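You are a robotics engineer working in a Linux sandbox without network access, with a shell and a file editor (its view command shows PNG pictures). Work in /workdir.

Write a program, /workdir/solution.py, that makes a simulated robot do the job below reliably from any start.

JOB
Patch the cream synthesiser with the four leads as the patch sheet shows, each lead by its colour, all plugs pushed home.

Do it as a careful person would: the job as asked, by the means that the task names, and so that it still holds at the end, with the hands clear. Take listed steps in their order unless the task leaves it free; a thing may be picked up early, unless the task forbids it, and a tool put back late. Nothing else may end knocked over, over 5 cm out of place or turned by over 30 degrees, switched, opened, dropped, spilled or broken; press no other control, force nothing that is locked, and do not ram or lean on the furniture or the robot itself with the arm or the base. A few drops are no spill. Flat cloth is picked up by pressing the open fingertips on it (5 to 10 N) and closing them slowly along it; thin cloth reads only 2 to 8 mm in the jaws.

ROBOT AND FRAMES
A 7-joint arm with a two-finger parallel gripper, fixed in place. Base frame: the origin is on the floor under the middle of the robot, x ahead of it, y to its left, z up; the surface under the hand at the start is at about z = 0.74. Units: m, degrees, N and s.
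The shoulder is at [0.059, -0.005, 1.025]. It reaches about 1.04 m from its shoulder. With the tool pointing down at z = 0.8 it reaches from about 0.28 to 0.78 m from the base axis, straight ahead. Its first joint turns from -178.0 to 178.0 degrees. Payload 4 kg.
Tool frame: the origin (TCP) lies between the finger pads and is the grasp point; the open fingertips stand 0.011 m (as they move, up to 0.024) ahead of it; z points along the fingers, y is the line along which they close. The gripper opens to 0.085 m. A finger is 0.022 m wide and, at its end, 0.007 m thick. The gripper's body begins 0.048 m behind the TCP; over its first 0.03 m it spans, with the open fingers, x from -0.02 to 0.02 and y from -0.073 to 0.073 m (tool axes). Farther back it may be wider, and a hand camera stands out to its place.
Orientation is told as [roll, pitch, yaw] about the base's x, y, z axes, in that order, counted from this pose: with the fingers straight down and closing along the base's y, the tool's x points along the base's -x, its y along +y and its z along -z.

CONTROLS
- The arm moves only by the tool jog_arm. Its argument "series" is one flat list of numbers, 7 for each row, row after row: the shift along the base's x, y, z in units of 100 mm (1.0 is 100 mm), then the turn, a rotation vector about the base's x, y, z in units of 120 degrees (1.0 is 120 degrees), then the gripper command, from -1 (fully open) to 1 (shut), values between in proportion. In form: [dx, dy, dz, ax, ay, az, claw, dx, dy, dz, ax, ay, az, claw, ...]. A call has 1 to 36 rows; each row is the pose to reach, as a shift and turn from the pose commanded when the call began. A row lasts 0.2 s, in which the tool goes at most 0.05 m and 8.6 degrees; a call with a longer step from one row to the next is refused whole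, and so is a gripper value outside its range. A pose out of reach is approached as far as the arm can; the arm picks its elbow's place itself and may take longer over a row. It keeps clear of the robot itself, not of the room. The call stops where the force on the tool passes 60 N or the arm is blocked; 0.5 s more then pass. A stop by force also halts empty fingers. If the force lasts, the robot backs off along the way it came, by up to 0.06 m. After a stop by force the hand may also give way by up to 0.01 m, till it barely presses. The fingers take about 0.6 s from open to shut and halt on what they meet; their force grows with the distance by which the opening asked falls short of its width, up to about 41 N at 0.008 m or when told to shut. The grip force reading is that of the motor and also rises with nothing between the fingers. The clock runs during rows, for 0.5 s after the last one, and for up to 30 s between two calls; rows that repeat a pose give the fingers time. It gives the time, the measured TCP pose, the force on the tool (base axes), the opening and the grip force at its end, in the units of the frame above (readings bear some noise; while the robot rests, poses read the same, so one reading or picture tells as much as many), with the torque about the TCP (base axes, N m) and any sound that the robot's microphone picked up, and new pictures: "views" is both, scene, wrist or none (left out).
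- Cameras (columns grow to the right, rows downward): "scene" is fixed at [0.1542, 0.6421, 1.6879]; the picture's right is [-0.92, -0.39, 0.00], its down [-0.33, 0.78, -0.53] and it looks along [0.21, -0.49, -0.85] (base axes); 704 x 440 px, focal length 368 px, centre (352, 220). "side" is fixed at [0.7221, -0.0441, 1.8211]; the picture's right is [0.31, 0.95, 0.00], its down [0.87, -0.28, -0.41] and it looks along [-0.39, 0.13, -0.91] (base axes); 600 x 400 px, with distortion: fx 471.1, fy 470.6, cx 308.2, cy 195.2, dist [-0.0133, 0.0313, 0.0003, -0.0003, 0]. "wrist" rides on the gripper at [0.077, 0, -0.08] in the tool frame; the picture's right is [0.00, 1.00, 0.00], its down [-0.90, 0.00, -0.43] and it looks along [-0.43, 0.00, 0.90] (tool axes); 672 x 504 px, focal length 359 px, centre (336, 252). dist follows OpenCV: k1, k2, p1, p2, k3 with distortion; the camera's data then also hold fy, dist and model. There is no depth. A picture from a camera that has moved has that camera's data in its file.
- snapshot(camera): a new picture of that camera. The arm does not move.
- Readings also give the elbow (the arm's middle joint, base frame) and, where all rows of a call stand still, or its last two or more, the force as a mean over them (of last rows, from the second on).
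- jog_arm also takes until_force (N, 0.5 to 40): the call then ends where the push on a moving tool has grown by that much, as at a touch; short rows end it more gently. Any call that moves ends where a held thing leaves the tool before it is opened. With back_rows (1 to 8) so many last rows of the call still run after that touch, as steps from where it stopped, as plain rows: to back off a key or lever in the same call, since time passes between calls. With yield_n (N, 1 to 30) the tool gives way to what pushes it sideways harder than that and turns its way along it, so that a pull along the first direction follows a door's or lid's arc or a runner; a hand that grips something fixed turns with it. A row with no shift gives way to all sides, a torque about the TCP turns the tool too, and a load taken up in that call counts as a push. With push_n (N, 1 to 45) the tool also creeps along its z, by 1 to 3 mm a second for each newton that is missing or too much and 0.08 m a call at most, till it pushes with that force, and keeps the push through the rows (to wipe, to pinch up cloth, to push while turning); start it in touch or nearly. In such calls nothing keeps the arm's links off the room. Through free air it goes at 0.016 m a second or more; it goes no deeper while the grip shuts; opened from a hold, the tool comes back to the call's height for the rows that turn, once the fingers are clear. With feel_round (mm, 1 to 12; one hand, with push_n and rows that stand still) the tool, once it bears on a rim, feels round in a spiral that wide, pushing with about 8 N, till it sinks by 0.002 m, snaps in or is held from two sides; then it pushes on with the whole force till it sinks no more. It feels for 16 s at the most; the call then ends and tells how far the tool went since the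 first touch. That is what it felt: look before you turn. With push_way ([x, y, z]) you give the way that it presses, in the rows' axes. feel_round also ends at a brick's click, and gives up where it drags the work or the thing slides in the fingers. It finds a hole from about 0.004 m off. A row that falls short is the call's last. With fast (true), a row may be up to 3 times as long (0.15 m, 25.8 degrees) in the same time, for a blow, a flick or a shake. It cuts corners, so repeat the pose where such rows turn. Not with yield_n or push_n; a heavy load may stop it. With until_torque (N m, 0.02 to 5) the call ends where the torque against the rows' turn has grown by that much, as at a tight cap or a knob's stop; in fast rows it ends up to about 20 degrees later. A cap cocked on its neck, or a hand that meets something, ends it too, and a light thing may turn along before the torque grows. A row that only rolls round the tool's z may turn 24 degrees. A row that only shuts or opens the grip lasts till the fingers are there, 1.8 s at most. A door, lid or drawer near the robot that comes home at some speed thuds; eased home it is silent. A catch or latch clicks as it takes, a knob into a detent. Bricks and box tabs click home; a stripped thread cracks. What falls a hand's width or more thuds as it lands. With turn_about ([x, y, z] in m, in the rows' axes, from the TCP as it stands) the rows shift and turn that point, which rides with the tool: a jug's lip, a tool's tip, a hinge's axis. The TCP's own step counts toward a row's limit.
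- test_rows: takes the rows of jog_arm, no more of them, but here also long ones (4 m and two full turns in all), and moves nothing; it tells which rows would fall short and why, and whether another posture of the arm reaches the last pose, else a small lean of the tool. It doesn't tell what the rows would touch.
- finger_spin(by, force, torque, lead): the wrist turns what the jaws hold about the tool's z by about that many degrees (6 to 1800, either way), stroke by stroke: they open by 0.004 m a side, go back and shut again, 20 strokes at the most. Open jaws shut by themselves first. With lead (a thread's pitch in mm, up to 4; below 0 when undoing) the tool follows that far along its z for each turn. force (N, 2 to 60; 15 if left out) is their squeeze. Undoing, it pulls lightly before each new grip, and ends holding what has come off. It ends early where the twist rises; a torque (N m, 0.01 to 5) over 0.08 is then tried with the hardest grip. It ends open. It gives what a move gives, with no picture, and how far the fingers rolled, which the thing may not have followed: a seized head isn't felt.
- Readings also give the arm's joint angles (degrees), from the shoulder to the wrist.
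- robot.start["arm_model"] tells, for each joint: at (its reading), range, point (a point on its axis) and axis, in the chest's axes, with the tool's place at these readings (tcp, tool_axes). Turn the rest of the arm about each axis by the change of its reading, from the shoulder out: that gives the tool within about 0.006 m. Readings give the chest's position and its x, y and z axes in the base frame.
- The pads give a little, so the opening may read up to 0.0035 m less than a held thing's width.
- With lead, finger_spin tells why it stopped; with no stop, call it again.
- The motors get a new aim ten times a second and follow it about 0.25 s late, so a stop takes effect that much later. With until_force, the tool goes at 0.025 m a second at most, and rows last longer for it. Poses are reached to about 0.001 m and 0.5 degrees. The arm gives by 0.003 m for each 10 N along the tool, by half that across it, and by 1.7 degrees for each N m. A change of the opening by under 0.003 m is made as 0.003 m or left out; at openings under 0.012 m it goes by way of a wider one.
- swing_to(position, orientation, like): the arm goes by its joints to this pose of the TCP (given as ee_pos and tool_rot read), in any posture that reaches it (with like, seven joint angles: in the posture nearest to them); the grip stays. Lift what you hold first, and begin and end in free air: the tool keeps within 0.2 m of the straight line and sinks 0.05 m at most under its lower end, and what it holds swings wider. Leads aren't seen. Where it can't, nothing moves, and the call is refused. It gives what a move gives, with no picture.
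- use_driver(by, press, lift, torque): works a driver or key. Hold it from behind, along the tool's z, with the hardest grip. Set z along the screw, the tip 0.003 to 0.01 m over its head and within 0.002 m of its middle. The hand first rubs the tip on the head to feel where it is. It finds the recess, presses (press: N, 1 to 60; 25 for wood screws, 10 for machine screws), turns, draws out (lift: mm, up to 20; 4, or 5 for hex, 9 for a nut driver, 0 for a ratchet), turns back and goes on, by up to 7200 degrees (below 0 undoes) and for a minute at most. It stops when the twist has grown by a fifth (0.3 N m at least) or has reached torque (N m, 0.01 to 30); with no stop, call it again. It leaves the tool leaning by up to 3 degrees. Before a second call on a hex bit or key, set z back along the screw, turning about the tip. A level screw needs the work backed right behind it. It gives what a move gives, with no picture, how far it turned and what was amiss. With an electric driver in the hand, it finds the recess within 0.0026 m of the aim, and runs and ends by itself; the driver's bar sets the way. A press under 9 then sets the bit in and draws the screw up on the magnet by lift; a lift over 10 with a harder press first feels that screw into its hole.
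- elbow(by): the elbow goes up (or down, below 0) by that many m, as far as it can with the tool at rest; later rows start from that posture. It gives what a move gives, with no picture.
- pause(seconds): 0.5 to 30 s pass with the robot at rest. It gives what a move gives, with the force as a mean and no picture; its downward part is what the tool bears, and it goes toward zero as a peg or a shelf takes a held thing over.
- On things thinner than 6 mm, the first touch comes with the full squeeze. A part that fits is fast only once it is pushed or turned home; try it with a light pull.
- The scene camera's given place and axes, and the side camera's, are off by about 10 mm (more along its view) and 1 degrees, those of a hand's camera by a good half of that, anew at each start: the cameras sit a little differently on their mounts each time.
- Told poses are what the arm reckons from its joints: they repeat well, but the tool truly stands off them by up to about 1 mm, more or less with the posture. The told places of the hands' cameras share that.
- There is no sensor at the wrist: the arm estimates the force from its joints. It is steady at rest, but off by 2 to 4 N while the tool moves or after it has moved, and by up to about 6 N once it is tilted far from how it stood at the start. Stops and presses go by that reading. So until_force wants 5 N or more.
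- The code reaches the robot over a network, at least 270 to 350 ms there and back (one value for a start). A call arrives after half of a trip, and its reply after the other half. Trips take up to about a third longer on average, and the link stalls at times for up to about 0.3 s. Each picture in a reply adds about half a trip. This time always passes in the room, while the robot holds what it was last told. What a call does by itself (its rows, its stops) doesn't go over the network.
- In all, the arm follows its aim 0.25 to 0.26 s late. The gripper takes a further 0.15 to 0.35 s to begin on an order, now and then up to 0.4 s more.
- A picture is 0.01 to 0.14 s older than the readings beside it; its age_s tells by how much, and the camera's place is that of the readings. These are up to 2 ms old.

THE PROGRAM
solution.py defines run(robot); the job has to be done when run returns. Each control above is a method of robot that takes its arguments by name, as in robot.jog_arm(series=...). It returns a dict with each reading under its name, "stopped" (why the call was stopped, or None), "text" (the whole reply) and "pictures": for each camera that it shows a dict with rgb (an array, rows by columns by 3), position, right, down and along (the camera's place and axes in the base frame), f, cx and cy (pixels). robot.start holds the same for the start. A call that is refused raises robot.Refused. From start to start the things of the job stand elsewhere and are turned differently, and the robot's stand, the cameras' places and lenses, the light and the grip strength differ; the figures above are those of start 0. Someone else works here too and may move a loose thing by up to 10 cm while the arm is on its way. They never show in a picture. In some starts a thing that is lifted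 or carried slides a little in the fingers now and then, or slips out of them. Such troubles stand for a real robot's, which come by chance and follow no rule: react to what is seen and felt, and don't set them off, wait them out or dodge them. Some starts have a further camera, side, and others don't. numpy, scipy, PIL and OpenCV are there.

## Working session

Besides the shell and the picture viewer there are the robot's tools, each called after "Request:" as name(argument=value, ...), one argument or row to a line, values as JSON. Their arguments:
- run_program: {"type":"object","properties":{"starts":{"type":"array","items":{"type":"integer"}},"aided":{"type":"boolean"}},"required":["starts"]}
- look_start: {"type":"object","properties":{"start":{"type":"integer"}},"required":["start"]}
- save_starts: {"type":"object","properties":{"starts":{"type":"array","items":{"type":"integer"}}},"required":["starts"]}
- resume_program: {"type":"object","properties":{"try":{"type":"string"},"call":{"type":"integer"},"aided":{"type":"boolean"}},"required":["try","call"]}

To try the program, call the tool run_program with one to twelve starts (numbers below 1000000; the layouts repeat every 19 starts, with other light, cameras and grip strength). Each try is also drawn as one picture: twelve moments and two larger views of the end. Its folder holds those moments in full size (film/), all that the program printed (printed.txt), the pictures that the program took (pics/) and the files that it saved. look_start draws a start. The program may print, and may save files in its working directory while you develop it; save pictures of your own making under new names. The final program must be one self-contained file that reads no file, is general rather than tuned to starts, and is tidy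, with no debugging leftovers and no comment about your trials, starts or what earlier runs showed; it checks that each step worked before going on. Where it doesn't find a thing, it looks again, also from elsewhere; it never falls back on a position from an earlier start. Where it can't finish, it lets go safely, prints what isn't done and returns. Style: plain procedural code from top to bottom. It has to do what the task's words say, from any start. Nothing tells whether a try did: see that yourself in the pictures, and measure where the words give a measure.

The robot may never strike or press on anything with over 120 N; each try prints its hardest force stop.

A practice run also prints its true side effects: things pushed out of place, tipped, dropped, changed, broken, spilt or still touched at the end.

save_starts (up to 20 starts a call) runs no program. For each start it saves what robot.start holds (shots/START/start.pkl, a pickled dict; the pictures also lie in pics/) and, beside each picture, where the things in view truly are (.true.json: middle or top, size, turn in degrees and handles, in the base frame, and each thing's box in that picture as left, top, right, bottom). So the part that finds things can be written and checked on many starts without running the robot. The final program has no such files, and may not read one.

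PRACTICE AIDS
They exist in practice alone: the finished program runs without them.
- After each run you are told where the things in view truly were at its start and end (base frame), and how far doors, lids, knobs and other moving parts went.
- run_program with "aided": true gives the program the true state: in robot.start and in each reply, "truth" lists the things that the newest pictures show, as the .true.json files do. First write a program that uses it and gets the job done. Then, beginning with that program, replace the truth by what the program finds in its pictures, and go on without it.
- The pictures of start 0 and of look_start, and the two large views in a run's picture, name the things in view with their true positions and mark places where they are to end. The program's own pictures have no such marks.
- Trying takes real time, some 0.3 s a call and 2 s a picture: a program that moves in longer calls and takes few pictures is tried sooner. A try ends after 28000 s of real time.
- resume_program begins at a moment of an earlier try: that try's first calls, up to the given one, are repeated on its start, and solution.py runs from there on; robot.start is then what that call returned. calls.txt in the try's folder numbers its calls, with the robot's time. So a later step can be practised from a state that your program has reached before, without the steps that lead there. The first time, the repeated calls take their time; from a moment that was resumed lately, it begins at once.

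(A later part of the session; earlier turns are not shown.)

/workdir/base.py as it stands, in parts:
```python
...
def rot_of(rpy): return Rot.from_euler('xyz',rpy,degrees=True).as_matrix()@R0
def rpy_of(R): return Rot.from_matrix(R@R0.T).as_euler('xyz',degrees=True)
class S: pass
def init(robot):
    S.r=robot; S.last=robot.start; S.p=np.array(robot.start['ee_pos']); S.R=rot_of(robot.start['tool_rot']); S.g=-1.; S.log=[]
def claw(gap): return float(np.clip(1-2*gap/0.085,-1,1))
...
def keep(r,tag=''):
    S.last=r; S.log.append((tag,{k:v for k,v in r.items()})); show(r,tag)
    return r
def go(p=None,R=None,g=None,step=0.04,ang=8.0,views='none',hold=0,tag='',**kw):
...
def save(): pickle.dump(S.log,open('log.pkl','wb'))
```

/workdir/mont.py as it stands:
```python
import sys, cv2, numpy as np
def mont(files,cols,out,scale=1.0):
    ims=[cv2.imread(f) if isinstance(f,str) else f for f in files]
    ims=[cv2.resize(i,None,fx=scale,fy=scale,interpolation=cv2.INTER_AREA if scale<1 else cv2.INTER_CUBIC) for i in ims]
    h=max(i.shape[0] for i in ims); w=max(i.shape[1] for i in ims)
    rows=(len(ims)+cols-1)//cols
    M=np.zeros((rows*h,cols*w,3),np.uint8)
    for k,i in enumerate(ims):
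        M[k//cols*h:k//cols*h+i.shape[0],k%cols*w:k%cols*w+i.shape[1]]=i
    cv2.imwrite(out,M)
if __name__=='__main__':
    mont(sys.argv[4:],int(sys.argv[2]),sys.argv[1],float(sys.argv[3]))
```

View /workdir/runs/002_start0/film.png

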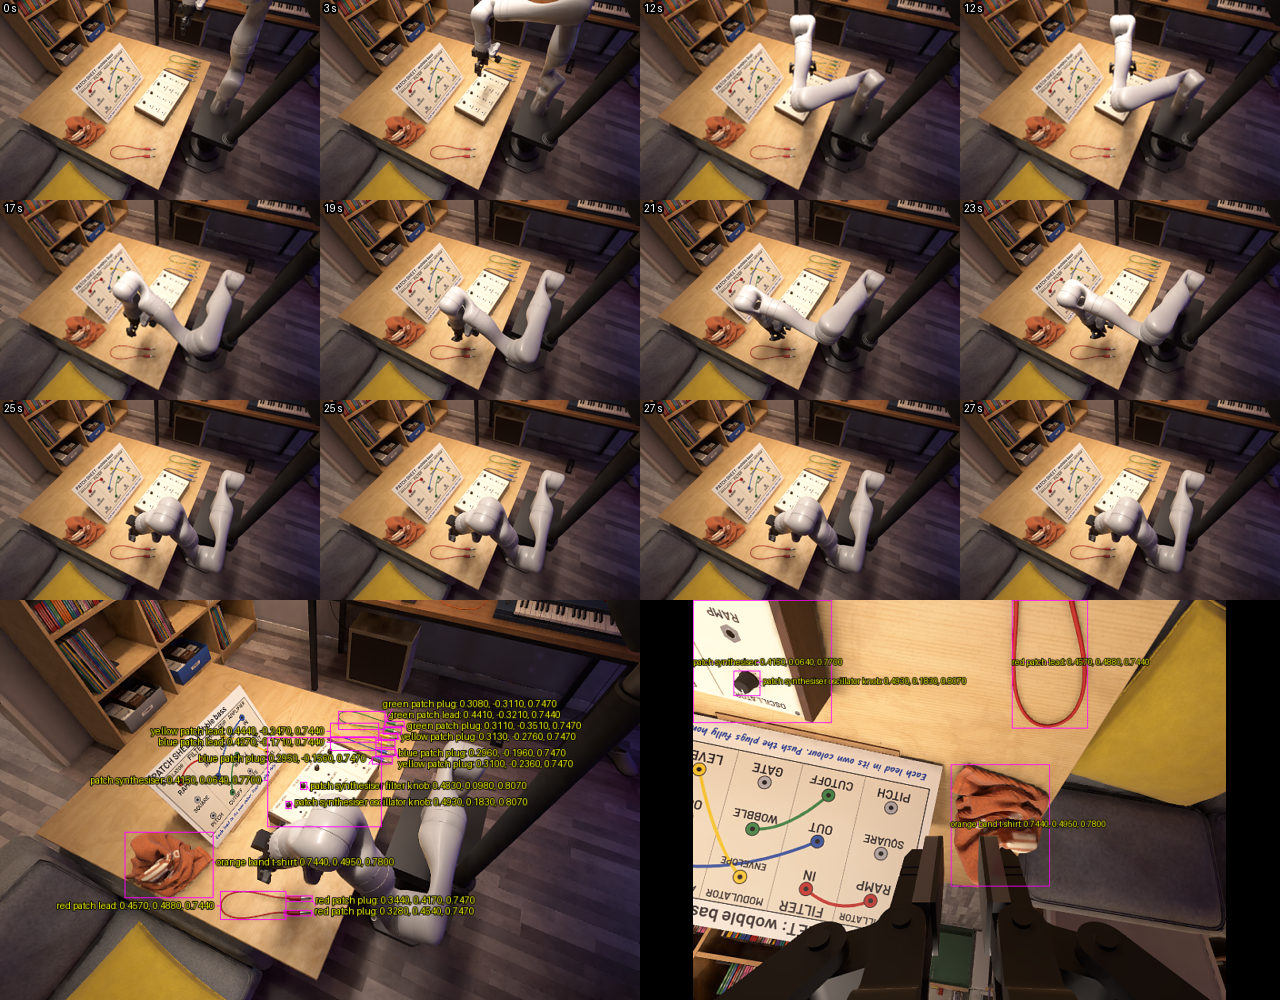

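View /workdir/v/a.png

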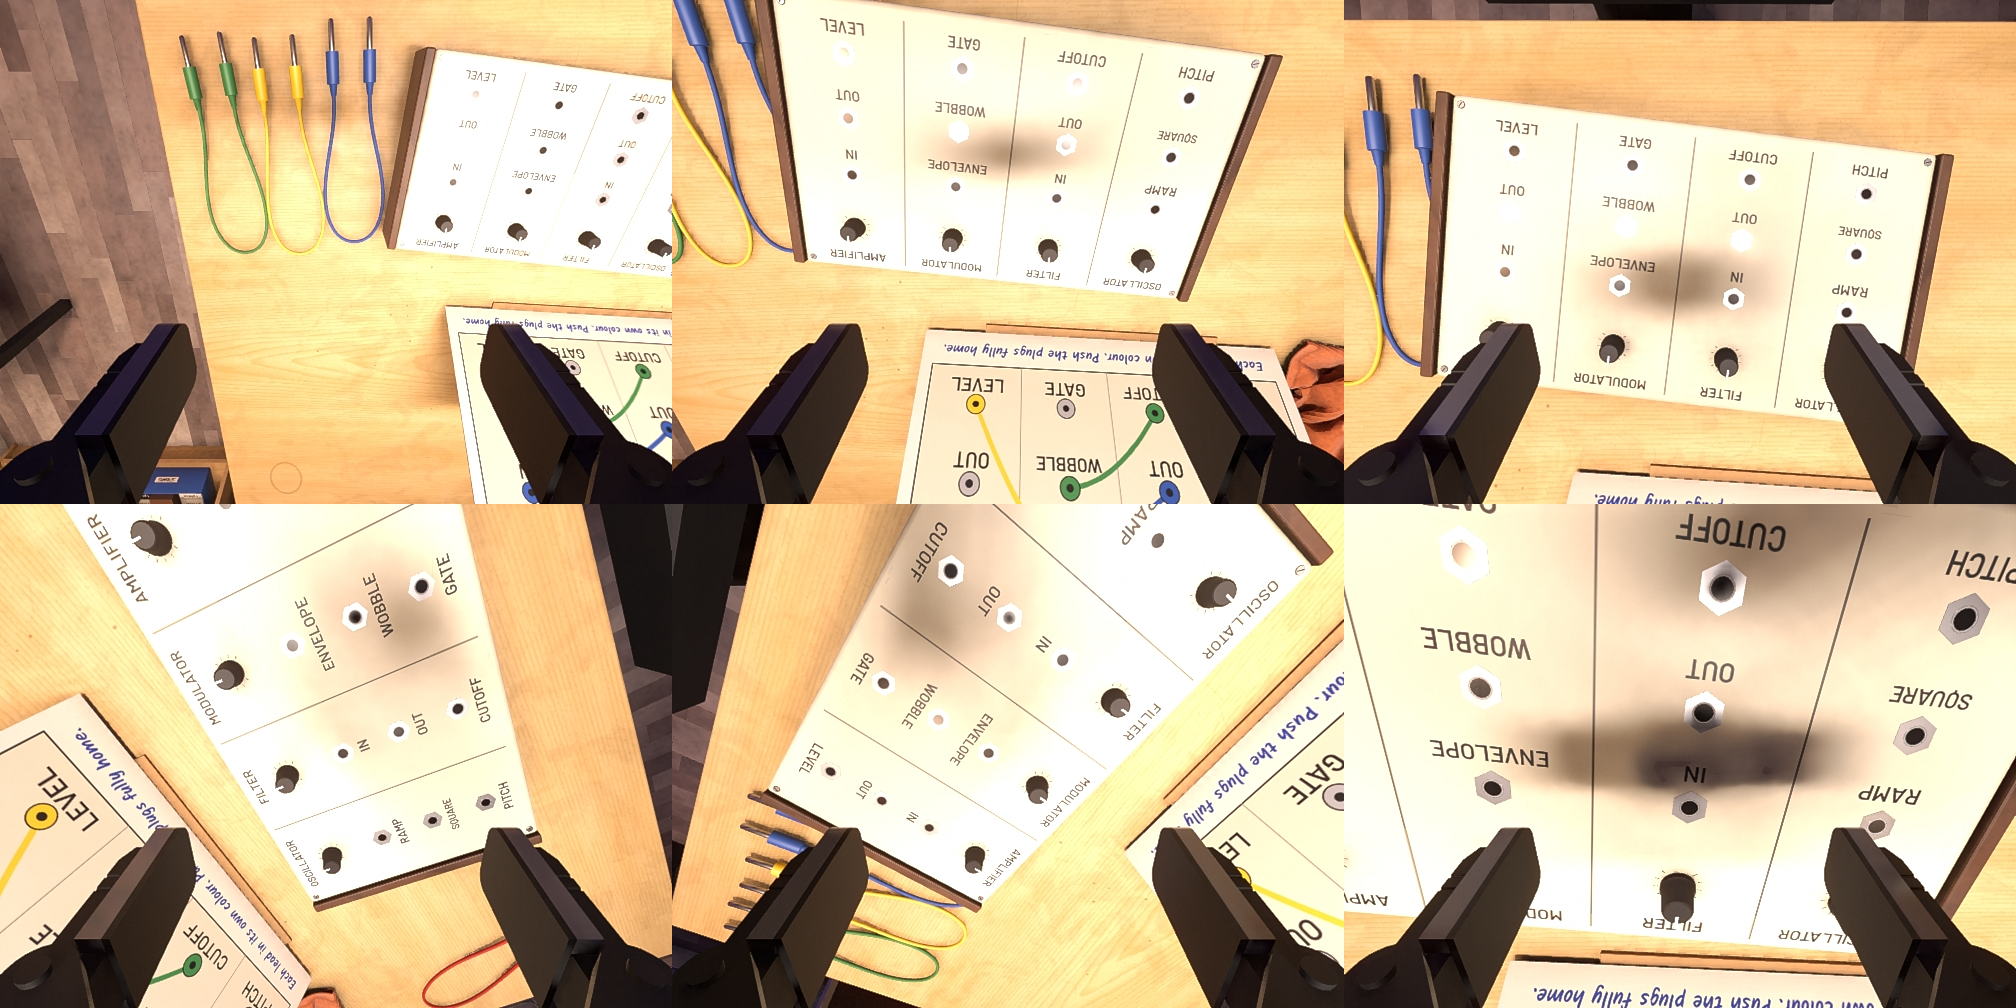

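```bash
cd /workdir; cat > kin.py <<'E'
class A: pass
def arm_init(start):
    m=start['arm_model']; C=np.array(start['chest axes']).T; c=np.array(start['chest position'])
    A.at=np.radians(m['at']); A.lim=np.radians(m['range'])
    A.pt=np.array(m['point'])@C.T+c; ax=np.array(m['axis'])@C.T; A.ax=ax/np.linalg.norm(ax,axis=1)[:,None]
    A.p=np.array(start['ee_pos']); A.R=rot_of(start['tool_rot'])
    A.K=np.array([np.cross(np.eye(3),a) for a in A.ax]); A.K2=A.K@A.K
def fk(q):
    q=np.atleast_2d(q); n=len(q); d=q-A.at
    R=np.tile(np.eye(3),(n,1,1)); t=np.zeros((n,3)); P=np.zeros((n,7,3)); W=np.zeros((n,7,3))
    for j in range(7):
        P[:,j]=R@A.pt[j]+t; W[:,j]=R@A.ax[j]
        R=R@(np.eye(3)+np.sin(d[:,j])[:,None,None]*A.K[j]+(1-np.cos(d[:,j]))[:,None,None]*A.K2[j])
        t=P[:,j]-R@A.pt[j]
    return R@A.p+t,R@A.R,P,W
def ik(p,R,q,iters=40,margin=np.radians(4)):
    q=np.array(np.atleast_2d(q),float)
    for i in range(iters):
        pp,RR,P,W=fk(q)
        e=np.concatenate([p-pp,0.3*Rot.from_matrix(R@RR.transpose(0,2,1)).as_rotvec()],1)
        J=np.concatenate([np.cross(W,pp[:,None]-P),0.3*W],2)
        dq=(J@np.linalg.solve(J.transpose(0,2,1)@J+1e-4*np.eye(6),e[...,None]))[...,0]
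        dq*=np.minimum(1,0.4/(np.abs(dq).max(1,keepdims=True)+1e-9))
        q=np.clip(q+dq,A.lim[:,0]+margin,A.lim[:,1]-margin)
    return q,np.linalg.norm(e,axis=1)
def postures(p,R,n=200,seed=0):
    g=np.random.default_rng(seed)
    q=np.radians(np.c_[np.degrees(np.arctan2(p[1],p[0]))+g.uniform(-70,70,n),g.uniform(0,70,n),g.uniform(-80,80,n),g.uniform(50,130,n),g.uniform(-150,150,n),g.uniform(-100,110,n),g.uniform(-170,170,n)])
    q,e=ik(p,R,q); q=q[e<5e-4]
    if not len(q): return q,q
    P=fk(q)[2]
    m=np.degrees(np.minimum(q-A.lim[:,0],A.lim[:,1]-q))
    cost=(np.maximum(0,30-m)**2).sum(1)/400+(1.445-P[:,3,2])*8+np.maximum(0,-np.degrees(q[:,5]))/100
    o=np.argsort(cost)
    return q[o],cost[o]
def swing(p,R,q=None,tag=''):
    p=np.array(p,float)
    if q is None: q=postures(p,R)[0][0]
    print('want',np.degrees(q).round(1))
    r=S.r.swing_to(position=[float(x) for x in p],orientation=[float(x) for x in rpy_of(R)],like=[float(x) for x in np.degrees(q)])
    S.p=p; S.R=R
    return keep(r,tag)
def snap(c='wrist',tag=''):
    r=S.r.snapshot(camera=c); S.log.append((tag,dict(r))); return r
def pick_R(d,a):
    d=np.array(d,float); d/=np.linalg.norm(d); a=np.radians(a); dn=np.array([0,0,-1.]); dn=dn-d*(dn@d); dn/=np.linalg.norm(dn)
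    z=np.sin(a)*d+np.cos(a)*dn; x=np.cos(a)*d-np.sin(a)*dn
    return np.c_[x,np.cross(z,x),z]
def put_R(psi,a):
    h=np.array([np.cos(np.radians(psi)),np.sin(np.radians(psi)),0]); a=np.radians(a); d=np.array([0,0,-1.])
    z=np.sin(a)*d-np.cos(a)*h; x=np.cos(a)*d+np.sin(a)*h
    return np.c_[x,np.cross(z,x),z]
E
cat > t1.py <<'E'
exec(open('base.py').read()); exec(open('kin.py').read())
s=pickle.load(open('shots/0/start.pkl','rb')); arm_init(s)
L=pickle.load(open('runs/002_start0/log.pkl','rb'))
for t,r in L:
    p,R,P,W=fk(np.radians(r['joint angles'])); print((p[0]-r['ee_pos']).round(4), Rot.from_matrix(R[0]@rot_of(r['tool_rot']).T).as_rotvec(degrees=True).round(2),(P[0,3]-r['elbow']).round(3))
    w=r['pictures']['wrist']; R=rot_of(r['tool_rot']); print('   cam',(R.T@(w['position']-r['ee_pos'])).round(4),(R.T@w['along']).round(4),(R.T@w['right']).round(4))
import time
for pos,d in [((0.344,0.417),(-0.916,-0.4,0)),((0.296,-0.196),(-1,0,0)),((0.518,0.574),(-.85,-.52,0)),((0.497,0.608),(-.85,-.52,0)),((0.5,-0.05),(-1,0,0)),((0.467,0.554),(-.95,-.3,0)),((0.498,-0.206),(-1,0,0))]:
    for a in (40,50,60):
        t=time.time(); q,c=postures(np.r_[pos,0.755],pick_R(d,a)); print(pos,a,len(q),np.degrees(q[:1]).round(0),c[:1].round(2),round(time.time()-t,2))
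E
python3 t1.py
```

```text
[ 0.0003 -0.0004  0.0005] [ 0.08 -0.04 -0.04] [ 0. -0. -0.]
   cam [ 0.0767  0.0006 -0.0807] [-4.317e-01 -8.000e-04  9.020e-01] [-5.e-04  1.e+00  7.e-04]
[ 0.0002 -0.0004 -0.0003] [-0.    0.02 -0.11] [ 0.     0.    -0.001]
   cam [ 0.0768  0.0005 -0.0801] [-4.316e-01 -6.000e-04  9.020e-01] [-0.0013  1.     -0.    ]
[ 0.0002 -0.      0.    ] [-0.07 -0.    0.  ] [ 0.001  0.001 -0.001]
   cam [ 0.0761  0.0003 -0.0808] [-0.4298 -0.0027  0.9029] [1.e-04 1.e+00 3.e-03]
[-0.0003 -0.0001  0.0001] [ 0.   -0.02 -0.12] [ 0.001 -0.    -0.   ]
   cam [ 0.0776  0.0004 -0.0803] [-0.4327  0.001   0.9016] [-8.0000e-04  1.0001e+00 -1.4000e-03]
[0.0001 0.0002 0.0003] [-0.01 -0.    0.05] [-0.     0.001  0.   ]
   cam [ 0.0769  0.0007 -0.0805] [-0.4322 -0.0016  0.9018] [-2.0e-04  1.0e+00  1.7e-03]
[-0.0004 -0.0002  0.0001] [0.02 0.07 0.01] [ 0.     0.    -0.001]
   cam [ 0.0767  0.0005 -0.0807] [-4.313e-01 -8.000e-04  9.022e-01] [-2.e-04  1.e+00  9.e-04]
[-0.0005  0.0001 -0.0002] [-0.09  0.04  0.04] [ 0. -0. -0.]
   cam [ 0.077   0.0007 -0.0804] [-0.4324 -0.0018  0.9017] [-5.0e-04  1.0e+00  1.9e-03]
[-0.     -0.0003 -0.0002] [-0.08 -0.05 -0.05] [ 0.     0.001 -0.001]
   cam [ 0.0771  0.0006 -0.0806] [-0.4323 -0.0017  0.9018] [-4.0e-04  1.0e+00  1.7e-03]
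[ 0.0002 -0.0003  0.0007] [ 0.02 -0.01 -0.1 ] [ 0.001  0.    -0.   ]
   cam [ 0.0769  0.0008 -0.0807] [-0.432  -0.0022  0.9018] [-0.0015  1.      0.0016]
[-0.0003  0.0003  0.0006] [ 0.06 -0.01  0.01] [ 0.  0. -0.]
   cam [ 0.0763  0.0007 -0.0805] [-0.4314 -0.0014  0.9021] [-1.0e-04  1.0e+00  1.5e-03]
[-0.0007  0.0004  0.0001] [0.03 0.1  0.12] [ 0.     0.    -0.001]
   cam [ 0.0762  0.0004 -0.0805] [-4.315e-01 -4.000e-04  9.021e-01] [9.e-04 1.e+00 9.e-04]
(0.344, 0.417) 40 134 [[ 39.  76. -24.  44.   5.  98. 150.]] [2.9] 0.04
(0.344, 0.417) 50 0 [] [] 0.04
(0.344, 0.417) 60 0 [] [] 0.03
(0.296, -0.196) 40 187 [[  -8.   56.   26.  101.   -3.   62. -148.]] [1.52] 0.04
(0.296, -0.196) 50 187 [[  -6.   63.   28.   93.   -2.   73. -149.]] [1.9] 0.04
(0.296, -0.196) 60 182 [[  -5.   71.   29.   84.   -2.   84. -149.]] [2.31] 0.04
(0.518, 0.574) 40 0 [] [] 0.03
(0.518, 0.574) 50 0 [] [] 0.03
(0.518, 0.574) 60 0 [] [] 0.03
(0.497, 0.608) 40 0 [] [] 0.03
(0.497, 0.608) 50 0 [] [] 0.03
(0.497, 0.608) 60 0 [] [] 0.03
(0.5, -0.05) 40 164 [[  11.   72.   40.   60.  -26.   97. -156.]] [2.91] 0.03
(0.5, -0.05) 50 92 [[   7.   80.   37.   45.  -24.  111. -160.]] [4.83] 0.03
(0.5, -0.05) 60 0 [] [] 0.03
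(0.467, 0.554) 40 0 [] [] 0.03
(0.467, 0.554) 50 0 [] [] 0.03
(0.467, 0.554) 60 0 [] [] 0.03
(0.498, -0.206) 40 139 [[  -8.   74.   29.   50.  -11.   97. -151.]] [2.8] 0.04
(0.498, -0.206) 50 0 [] [] 0.03
(0.498, -0.206) 60 0 [] [] 0.03
```

```bash
cd /workdir; cat > e2.py <<'E'
def run(robot):
    init(robot); arm_init(robot.start)
    r=swing([0.42,0.064,1.05],rot_of([0,0,180])); print(r['text']); snap()
    r=swing([0.34,0.43,0.90],rot_of([0,0,180])); snap()
    r=go([0.35,0.435,0.80],views='wrist',hold=1)
    r=go([0.35,0.435,0.90],g=claw(0.014))
    swing([0.34,0.43,0.90],rot_of([0,0,110]))
    r=go([0.335,0.435,0.785],views='wrist',hold=1,g=claw(0.05))
    r=go([0.35,0.435,0.90],g=claw(0.014))
    c=robot.start['pictures']['scene']
    P=c['position']+0.42*c['along']
    # tool z along picture-left, seen from +y and from +x
    for z,x in [(-c['right'],c['down']),(-c['right'],-c['along']),(-c['right'],-c['down']),(c['down'],c['right']),(c['down'],-c['right'])]:
        R=np.c_[x,np.cross(z,x),z]; R=Rot.from_matrix(R).as_matrix()
        try:
            swing(P+0.09*z,R); snap('scene')
        except Exception as e: print('no',repr(e))
    save()
E
cat base.py kin.py e2.py > solution.py
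```

```text
(no output)
```

Request:
run_program(
  starts=[0],
  aided=true,
)

```text
start 0: the program ran to its end; ended at 62 s after 18 calls; force stops 0; side effects: none; picture: runs/003_start0/film.png
truly, at the start (base frame, m): red patch lead middle [0.457, 0.488, 0.744]; red patch plug middle [0.344, 0.417, 0.747], turned 119.0 degrees; red patch plug middle [0.328, 0.454, 0.747], turned -72.0 degrees; blue patch lead middle [0.427, -0.171, 0.744]; blue patch plug middle [0.296, -0.196, 0.747], turned 102.0 degrees; blue patch plug middle [0.295, -0.156, 0.747], turned -94.0 degrees; yellow patch lead middle [0.444, -0.247, 0.744]; yellow patch plug middle [0.313, -0.276, 0.747], turned 106.0 degrees; yellow patch plug middle [0.31, -0.236, 0.747], turned -96.0 degrees; green patch lead middle [0.441, -0.321, 0.744]; green patch plug middle [0.311, -0.351, 0.747], turned 103.0 degrees; green patch plug middle [0.308, -0.311, 0.747], turned -101.0 degrees; patch synthesiser amplifier knob middle [0.463, -0.07, 0.807], turned to 135.0 degrees (shut 0.0, open 270.0); patch synthesiser modulator knob middle [0.473, 0.014, 0.807], turned to 135.0 degrees (shut 0.0, open 270.0); patch synthesiser middle [0.415, 0.064, 0.77], turned -97.0 degrees; patch synthesiser filter knob middle [0.483, 0.098, 0.807], turned to 135.0 degrees (shut 0.0, open 270.0)
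truly, at the end (base frame, m): red patch lead middle [0.457, 0.488, 0.744]; red patch plug middle [0.344, 0.417, 0.747], turned 119.0 degrees; red patch plug middle [0.328, 0.454, 0.747], turned -72.0 degrees; blue patch lead middle [0.427, -0.171, 0.744]; blue patch plug middle [0.296, -0.196, 0.747], turned 102.0 degrees; blue patch plug middle [0.295, -0.156, 0.747], turned -94.0 degrees; yellow patch lead middle [0.444, -0.247, 0.744]; yellow patch plug middle [0.313, -0.276, 0.747], turned 106.0 degrees; yellow patch plug middle [0.31, -0.236, 0.747], turned -96.0 degrees; green patch lead middle [0.441, -0.321, 0.744]; green patch plug middle [0.311, -0.351, 0.747], turned 103.0 degrees; green patch plug middle [0.308, -0.311, 0.747], turned -101.0 degrees
truly, parts that move: patch synthesiser amplifier knob turns from 0 (shut) to 270 (open) degrees: 135 at the start, 135 to 135 on the way, 135 at the end; patch synthesiser modulator knob turns from 0 (shut) to 270 (open) degrees: 135 at the start, 135 to 135 on the way, 135 at the end; patch synthesiser filter knob turns from 0 (shut) to 270 (open) degrees: 135 at the start, 135 to 135 on the way, 135 at the end; patch synthesiser oscillator knob turns from 0 (shut) to 270 (open) degrees: 135 at the start, 135 to 135 on the way, 135 at the end
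.7
ee_pos: [0.4197, 0.0646, 1.05]
tool_rot: [0.2, 0.0, -179.9]
force: [-0.1, 0.3, 0.3]
ft_torque: [-0.1, -0.08, -0.03]
finger_gap: 0.0851
grasp_force: 0.1
joint angles: [12.6, 8.4, 2.9, 96.6, -0.2, 75.1, -9.6]
elbow: [0.1219, 0.0081, 1.441]
chest position: [-0.0, 0.0001, 1.0246]
chest axes: [[1.0, 0.0, 0.0], [0.0, 1.0, 0.0], [0.0, 0.0, 1.0]]
want [ 58.   35.1   2.1  85.5  -1.5  59.5 -55.5]
 t 11.7 p [0.34, 0.4301, 0.8999] rot [0.1, -0.1, -180.0] F [-0.3, 0.5, 0.9] T [-0.03, -0.09, -0.02] gap 0.0851 gf 0.2 q [57.1, 35.2, 0.5, 85.2, -0.4, 59.7, -56.5] stopped None
 t 13.8 p [0.3499, 0.4354, 0.8] rot [0.0, -0.1, -180.0] F [-0.9, -0.6, 0.7] T [0.03, -0.12, -0.06] gap 0.0851 gf 0.0 q [56.5, 44.4, 0.5, 88.8, -0.6, 46.8, -55.7] stopped None
 t 15.6 p [0.35, 0.435, 0.9004] rot [0.0, 0.1, 180.0] F [1.1, 0.7, -0.5] T [-0.21, 0.16, 0.02] gap 0.0137 gf 0.0 q [56.6, 36.2, 0.7, 83.1, -0.3, 60.6, -55.9] stopped None
want [  57.2   35.1    0.6   85.4   -0.4   59.5 -126.4]
 t 20.3 p [0.34, 0.4301, 0.9003] rot [-0.2, 0.0, 110.2] F [-2.2, 0.8, 0.7] T [-0.06, -0.32, -0.1] gap 0.0137 gf 0.0 q [58.0, 35.0, 1.9, 85.5, -1.1, 59.4, -125.7] stopped None
 t 22.0 p [0.335, 0.4348, 0.7847] rot [-0.2, 0.0, 110.2] F [0.5, 1.1, 0.9] T [-0.16, -0.02, 0.0] gap 0.0496 gf 0.1 q [59.0, 45.0, 2.2, 91.6, -2.1, 43.4, -125.7] stopped None
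 t 24.3 p [0.35, 0.4351, 0.8993] rot [-0.2, 0.0, 110.2] F [-0.3, 0.6, -0.4] T [-0.16, -0.05, -0.02] gap 0.0137 gf 0.1 q [57.3, 36.2, 1.7, 83.4, -1.0, 60.2, -125.1] stopped None
want [ 98.7   7.8   6.3 102.6  96.5  70.7  10.5]
 t 32.9 p [0.3244, 0.4718, 1.3316] rot [89.9, -32.0, -67.0] F [1.8, 1.4, 0.6] T [0.03, 0.01, -0.3] gap 0.0137 gf 0.1 q [93.7, 7.8, 0.6, 102.6, 97.0, 71.4, 10.5] stopped None
want [ 98.7   7.7   6.2 102.7  96.6  70.6 -79.6]
 t 39.0 p [0.324, 0.4719, 1.3318] rot [89.7, 58.0, -67.3] F [2.3, 1.0, -0.6] T [0.05, -0.25, -0.17] gap 0.0137 gf 0.1 q [95.1, 7.7, 2.1, 102.6, 96.8, 71.1, -79.4] stopped None
want [145.3  11.6  62.7 104.2 -88.6 -58.6   9.3]
no Refused('it found no way there; nothing moved')
want [ -6.6  20.9 -77.4  80.2 -25.5  56.2 147.7]
 t 52.2 p [0.2114, 0.5074, 1.2839] rot [58.0, -0.1, 22.9] F [-0.1, -1.7, -1.3] T [0.18, 0.11, -0.21] gap 0.0137 gf 0.0 q [-7.1, 21.9, -79.2, 80.3, -23.6, 55.5, 146.5] stopped None
want [ 52.6   7.1   7.6  82.1 -56.7  71.9 -13. ]
 t 61.8 p [0.2111, 0.5072, 1.2837] rot [-57.8, 0.3, -156.8] F [0.6, -1.7, 1.0] T [0.04, -0.1, -0.14] gap 0.0137 gf 0.1 q [50.9, 7.2, 5.5, 81.7, -56.1, 71.8, -13.1] stopped None
```

```bash
cd /workdir; ls runs/003_start0/pics/*.png; python3 mont.py v/a.png 2 1.4 $(ls runs/003_start0/pics/*wrist.png | tail -4);  python3 mont.py v/b.png 2 1.4 $(ls runs/003_start0/pics/*scene.png | tail -4)
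```

```text
runs/003_start0/pics/000_scene.png
runs/003_start0/pics/000_side.png
runs/003_start0/pics/000_wrist.png
runs/003_start0/pics/003_wrist.png
runs/003_start0/pics/005_wrist.png
runs/003_start0/pics/006_wrist.png
runs/003_start0/pics/011_wrist.png
runs/003_start0/pics/015_scene.png
runs/003_start0/pics/018_scene.png
runs/003_start0/pics/022_scene.png
runs/003_start0/pics/025_scene.png
```

View /workdir/v/a.png

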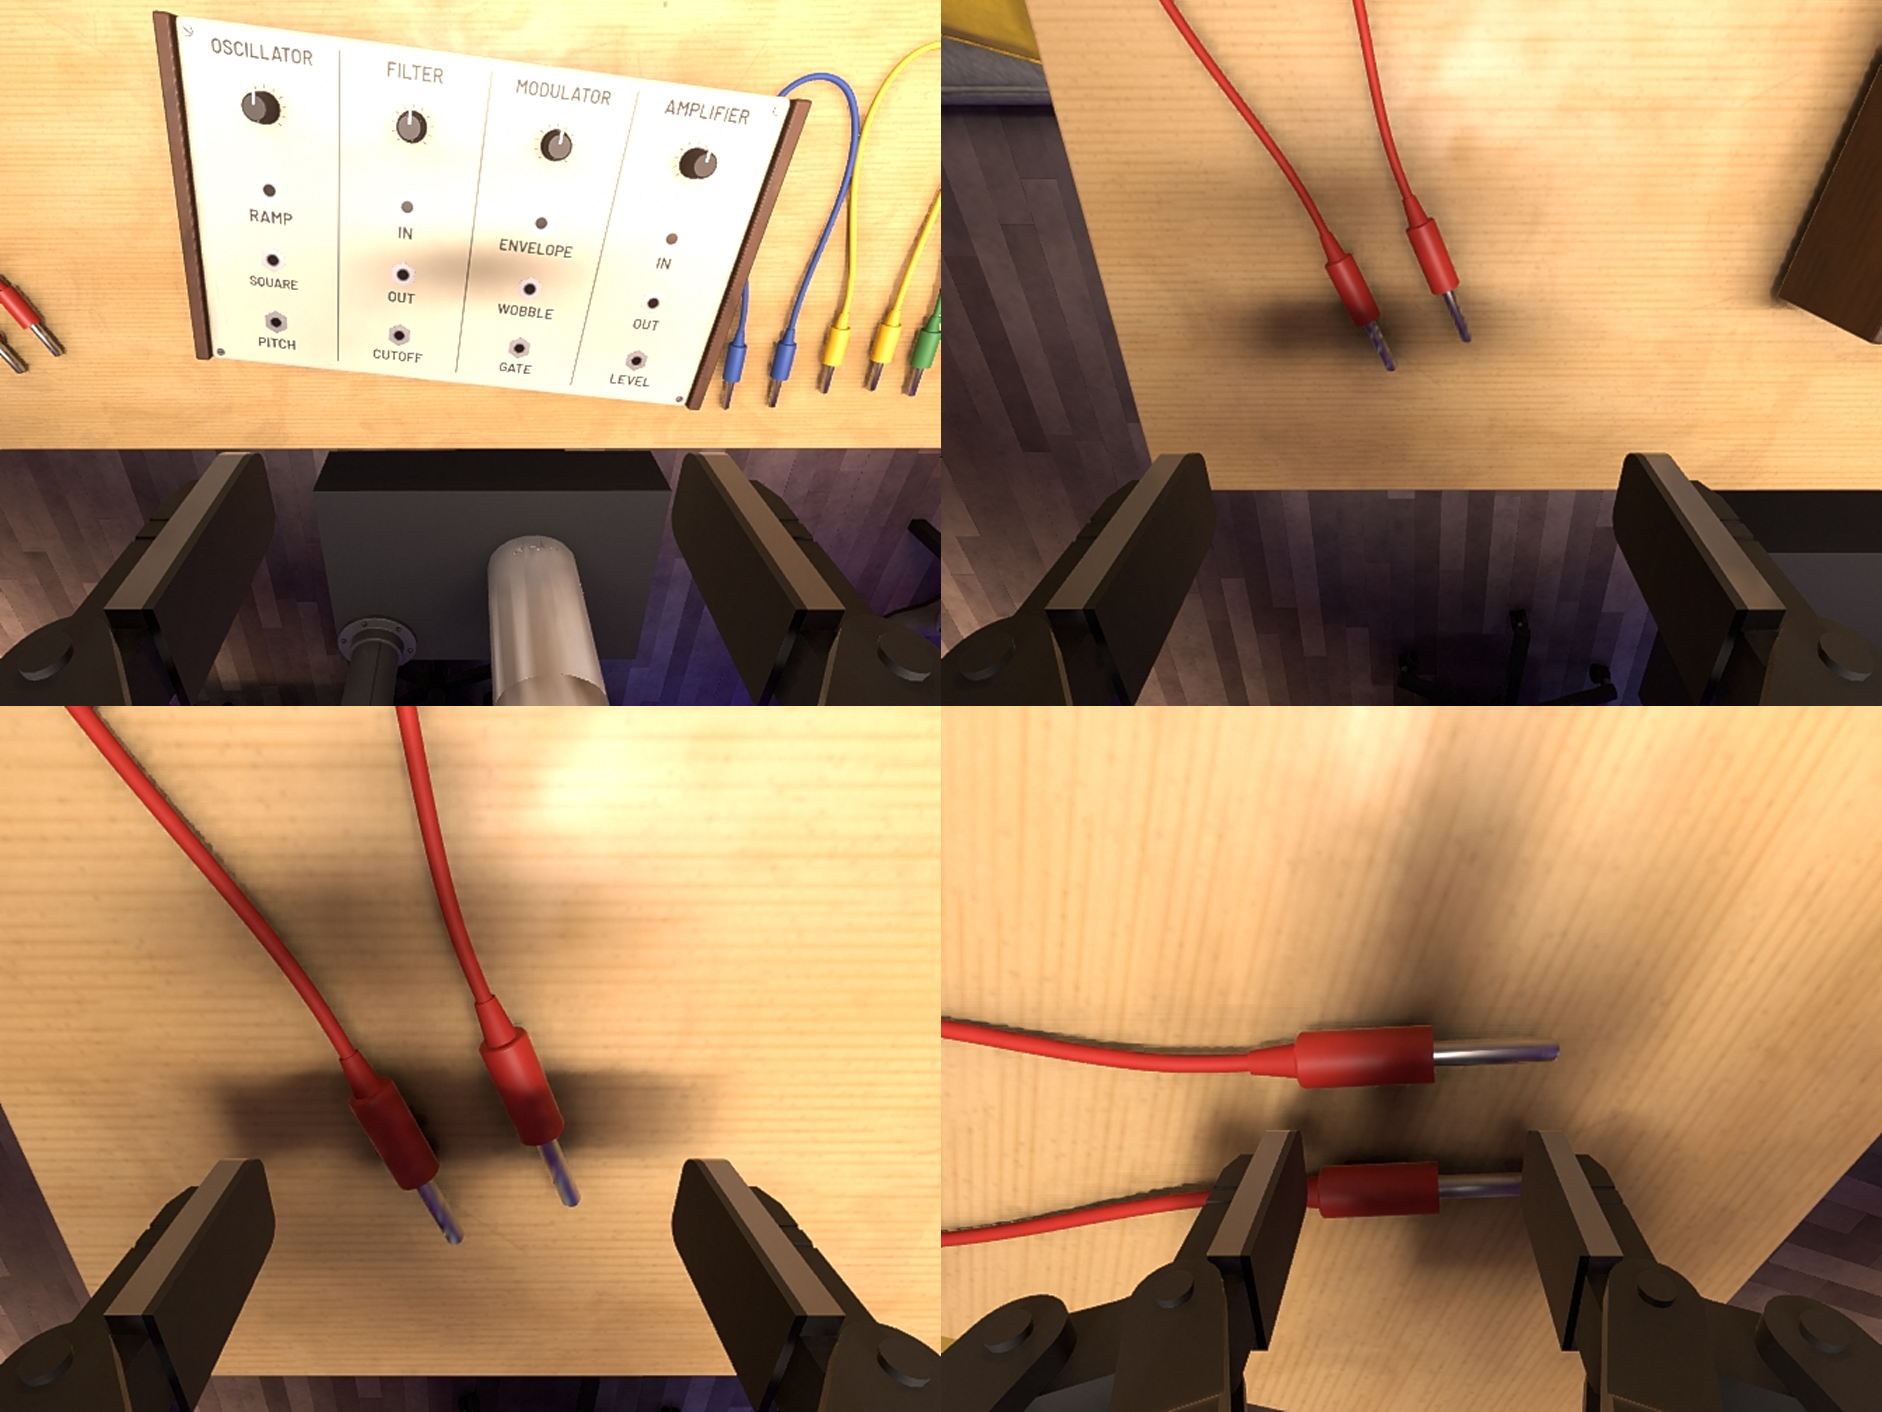

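View /workdir/v/b.png

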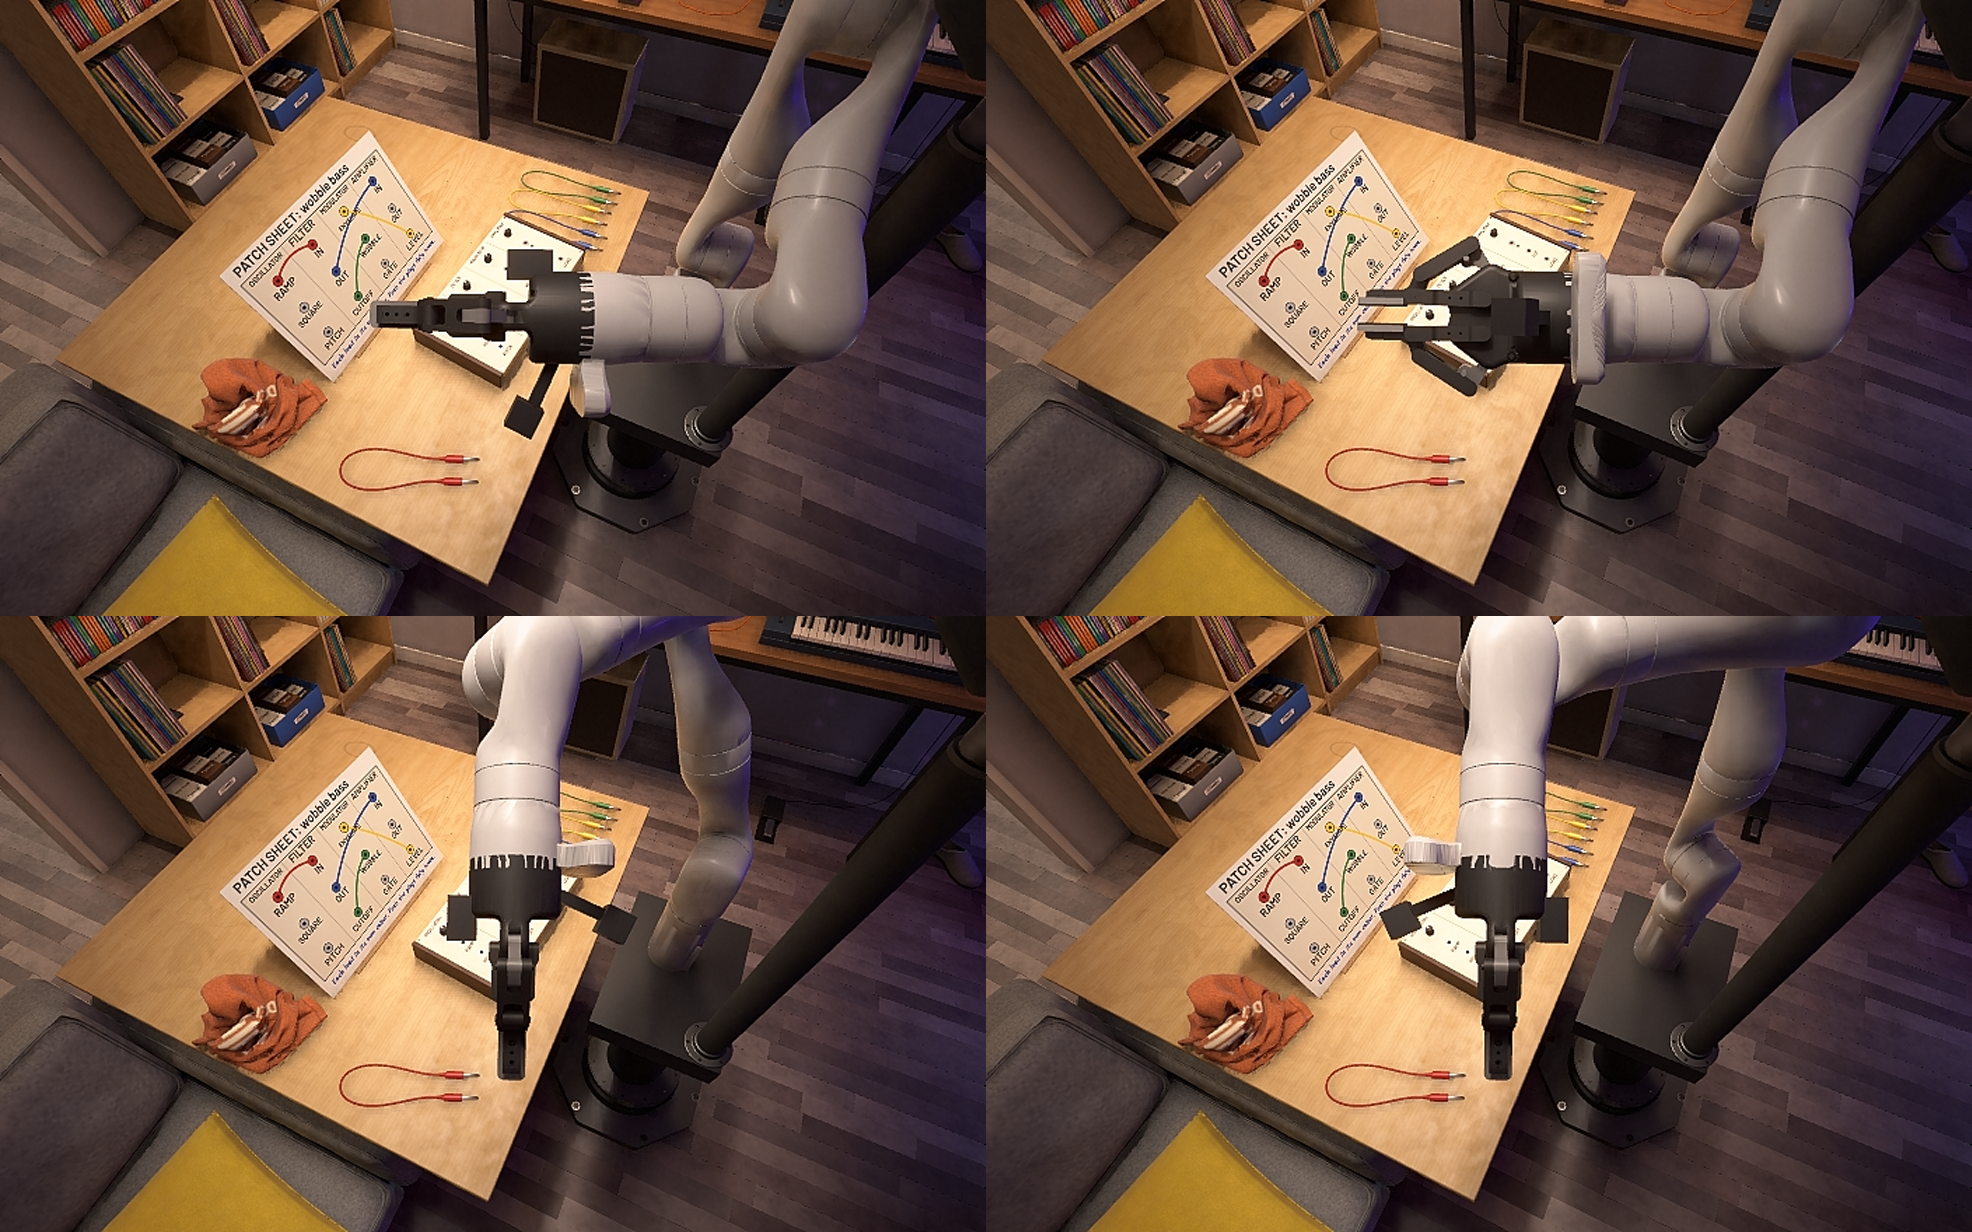

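```bash
cd /workdir; cat > t2.py <<'E'
exec(open('base.py').read())
import glob, json
from scipy.optimize import least_squares
def load(f):
    c={k:(np.array(v) if isinstance(v,list) else v) for k,v in json.load(open(f[:-4]+'.json')).items()}
    c['rgb']=cv2.imread(f)[...,::-1].copy(); return c
fs=sorted(glob.glob('runs/002_start0/pics/*wrist.png'))[:6]+['runs/003_start0/pics/003_wrist.png']
P=[load(f) for f in fs]
def cam(c,x):
    R=np.c_[c['right'],c['down'],c['along']]; R=Rot.from_matrix(R).as_matrix()
    return c['position']+R@x[:3], R@Rot.from_rotvec(x[3:6]).as_matrix()
def proj(c,x,X):
    p,R=cam(c,x); Y=(X-p)@R; return Y[...,:2]/Y[...,2:]*c['f']+[c['cx']-.5,c['cy']-.5]
def back(c,x,uv,z):
    p,R=cam(c,x); d=np.c_[(uv-[c['cx']-.5,c['cy']-.5])/c['f'],np.ones(len(uv))]@R.T; return p+d*((z-p[2])/d[:,2])[:,None]
yaw=np.radians(-97); U=np.array([np.cos(yaw),np.sin(yaw),0]); V=np.array([-np.sin(yaw),np.cos(yaw),0]); C=np.array([0.415,0.064,0])
res=0.0005
uu,vv=np.meshgrid(np.arange(-400,401)*res,np.arange(240,-241,-1)*res)
def rect(c,x,z):
    X=C+uu[...,None]*U+vv[...,None]*V+[0,0,z]; uv=proj(c,x,X).astype(np.float32)
    return cv2.remap(c['rgb'],uv[...,0],uv[...,1],cv2.INTER_CUBIC),uv
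def bp(im):
    g=np.log(im.astype(np.float32).mean(2)+10); return cv2.GaussianBlur(g,(0,0),1.2)-cv2.GaussianBlur(g,(0,0),5)
x=np.zeros(7); x[6]=0.798
for it,sr in enumerate([36,10,4]):
    RS=[rect(c,x,x[6]) for c in P]; B=[bp(r[0]) for r in RS]; M=[]
    for i in range(len(P)):
      for j in range(i):
        for cy in range(150,420,25):
          for cx in range(80,740,25):
            t=B[i][cy-20:cy+21,cx-20:cx+21]
            if t.std()<0.015 or RS[i][0][cy-20:cy+21,cx-20:cx+21].min()<1: continue
            s=cv2.matchTemplate(B[j][cy-20-sr:cy+21+sr,cx-20-sr:cx+21+sr],t,cv2.TM_CCOEFF_NORMED); _,m,_,(a,b)=cv2.minMaxLoc(s)
            if m<0.8 or not(0<a<2*sr and 0<b<2*sr): continue
            if min(2*m-s[b,a-1]-s[b,a+1],2*m-s[b-1,a]-s[b+1,a])<0.03: continue
            dx=a-sr+0.5*(s[b,a+1]-s[b,a-1])/(2*m-s[b,a-1]-s[b,a+1]); dy=b-sr+0.5*(s[b+1,a]-s[b-1,a])/(2*m-s[b-1,a]-s[b+1,a])
            X=C+(cx+dx-400)*res*U+(240-cy-dy)*res*V+[0,0,x[6]]
            M.append((i,j,*RS[i][1][cy,cx],*proj(P[j],x,X)))
    M=np.array(M)
    def f(x):
        o=[]
        for i in range(len(P)):
            for j in range(i):
                m=M[(M[:,0]==i)&(M[:,1]==j)]
                if len(m): o.append((back(P[i],x,m[:,2:4],x[6])-back(P[j],x,m[:,4:6],x[6]))[:,:2].ravel())
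        return np.concatenate(o)*1000
    r=least_squares(f,x,loss='soft_l1',f_scale=0.3,x_scale=0.001); x=r.x
    print(len(M),x[:3].round(5),np.degrees(x[3:6]).round(3),x[6].round(5),np.median(np.abs(r.fun)))
    for i in range(len(P)):
        print([ (np.median((back(P[i],x,M[(M[:,0]==i)&(M[:,1]==j)][:,2:4],x[6])-back(P[j],x,M[(M[:,0]==i)&(M[:,1]==j)][:,4:6],x[6]))[:,:2],0)*1000).round(2).tolist() for j in range(i) if ((M[:,0]==i)&(M[:,1]==j)).any()])
np.save('x0.npy',x)
RS=[rect(c,x,x[6])[0] for c in P]
from mont import mont
mont([r[...,::-1] for r in (RS[1],RS[2],RS[5],RS[6])],2,'v/a.png',1.25)
E
python3 t2.py
```

```text
1515 [-0.00051  0.00216  0.01055] [ 0.151 -0.067 -0.084] 0.79824 0.234864023000797
[]
[[0.17, 0.19]]
[[0.1, 0.05], [-0.1, -0.14]]
[[0.0, 0.36], [-0.1, 0.19], [0.0, 0.41]]
[[-0.11, -0.3], [-0.23, -0.41], [-0.14, -0.29], [-0.1, -0.59]]
[[-0.15, 0.16], [-0.31, 0.09], [-0.22, 0.27], [-0.2, -0.13], [-0.1, 0.42]]
[[0.32, 0.06], [0.16, -0.11], [0.27, 0.03], [0.27, -0.34], [0.4, 0.32], [0.48, -0.18]]
1394 [-0.00057  0.00232  0.01058] [ 0.18  -0.062 -0.065] 0.79829 0.2140103983491945
[]
[[0.15, 0.16]]
[[0.1, 0.06], [-0.06, -0.16]]
[[0.04, 0.34], [-0.08, 0.17], [0.01, 0.42]]
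[[-0.07, -0.28], [-0.23, -0.41], [-0.13, -0.28], [-0.13, -0.62]]
[[-0.16, 0.17], [-0.33, 0.05], [-0.24, 0.3], [-0.22, -0.11], [-0.09, 0.48]]
[[0.33, 0.03], [0.17, -0.1], [0.29, 0.05], [0.3, -0.36], [0.44, 0.34], [0.53, -0.15]]
1383 [-0.00058  0.00232  0.01058] [ 0.181 -0.06  -0.066] 0.79829 0.21122095860241427
[]
[[0.15, 0.15]]
[[0.1, 0.06], [-0.06, -0.16]]
[[0.06, 0.34], [-0.07, 0.16], [0.01, 0.41]]
[[-0.07, -0.27], [-0.24, -0.41], [-0.13, -0.27], [-0.13, -0.61]]
[[-0.14, 0.17], [-0.33, 0.05], [-0.24, 0.3], [-0.22, -0.1], [-0.09, 0.47]]
[[0.33, 0.03], [0.2, -0.11], [0.29, 0.04], [0.3, -0.36], [0.44, 0.34], [0.53, -0.14]]
```

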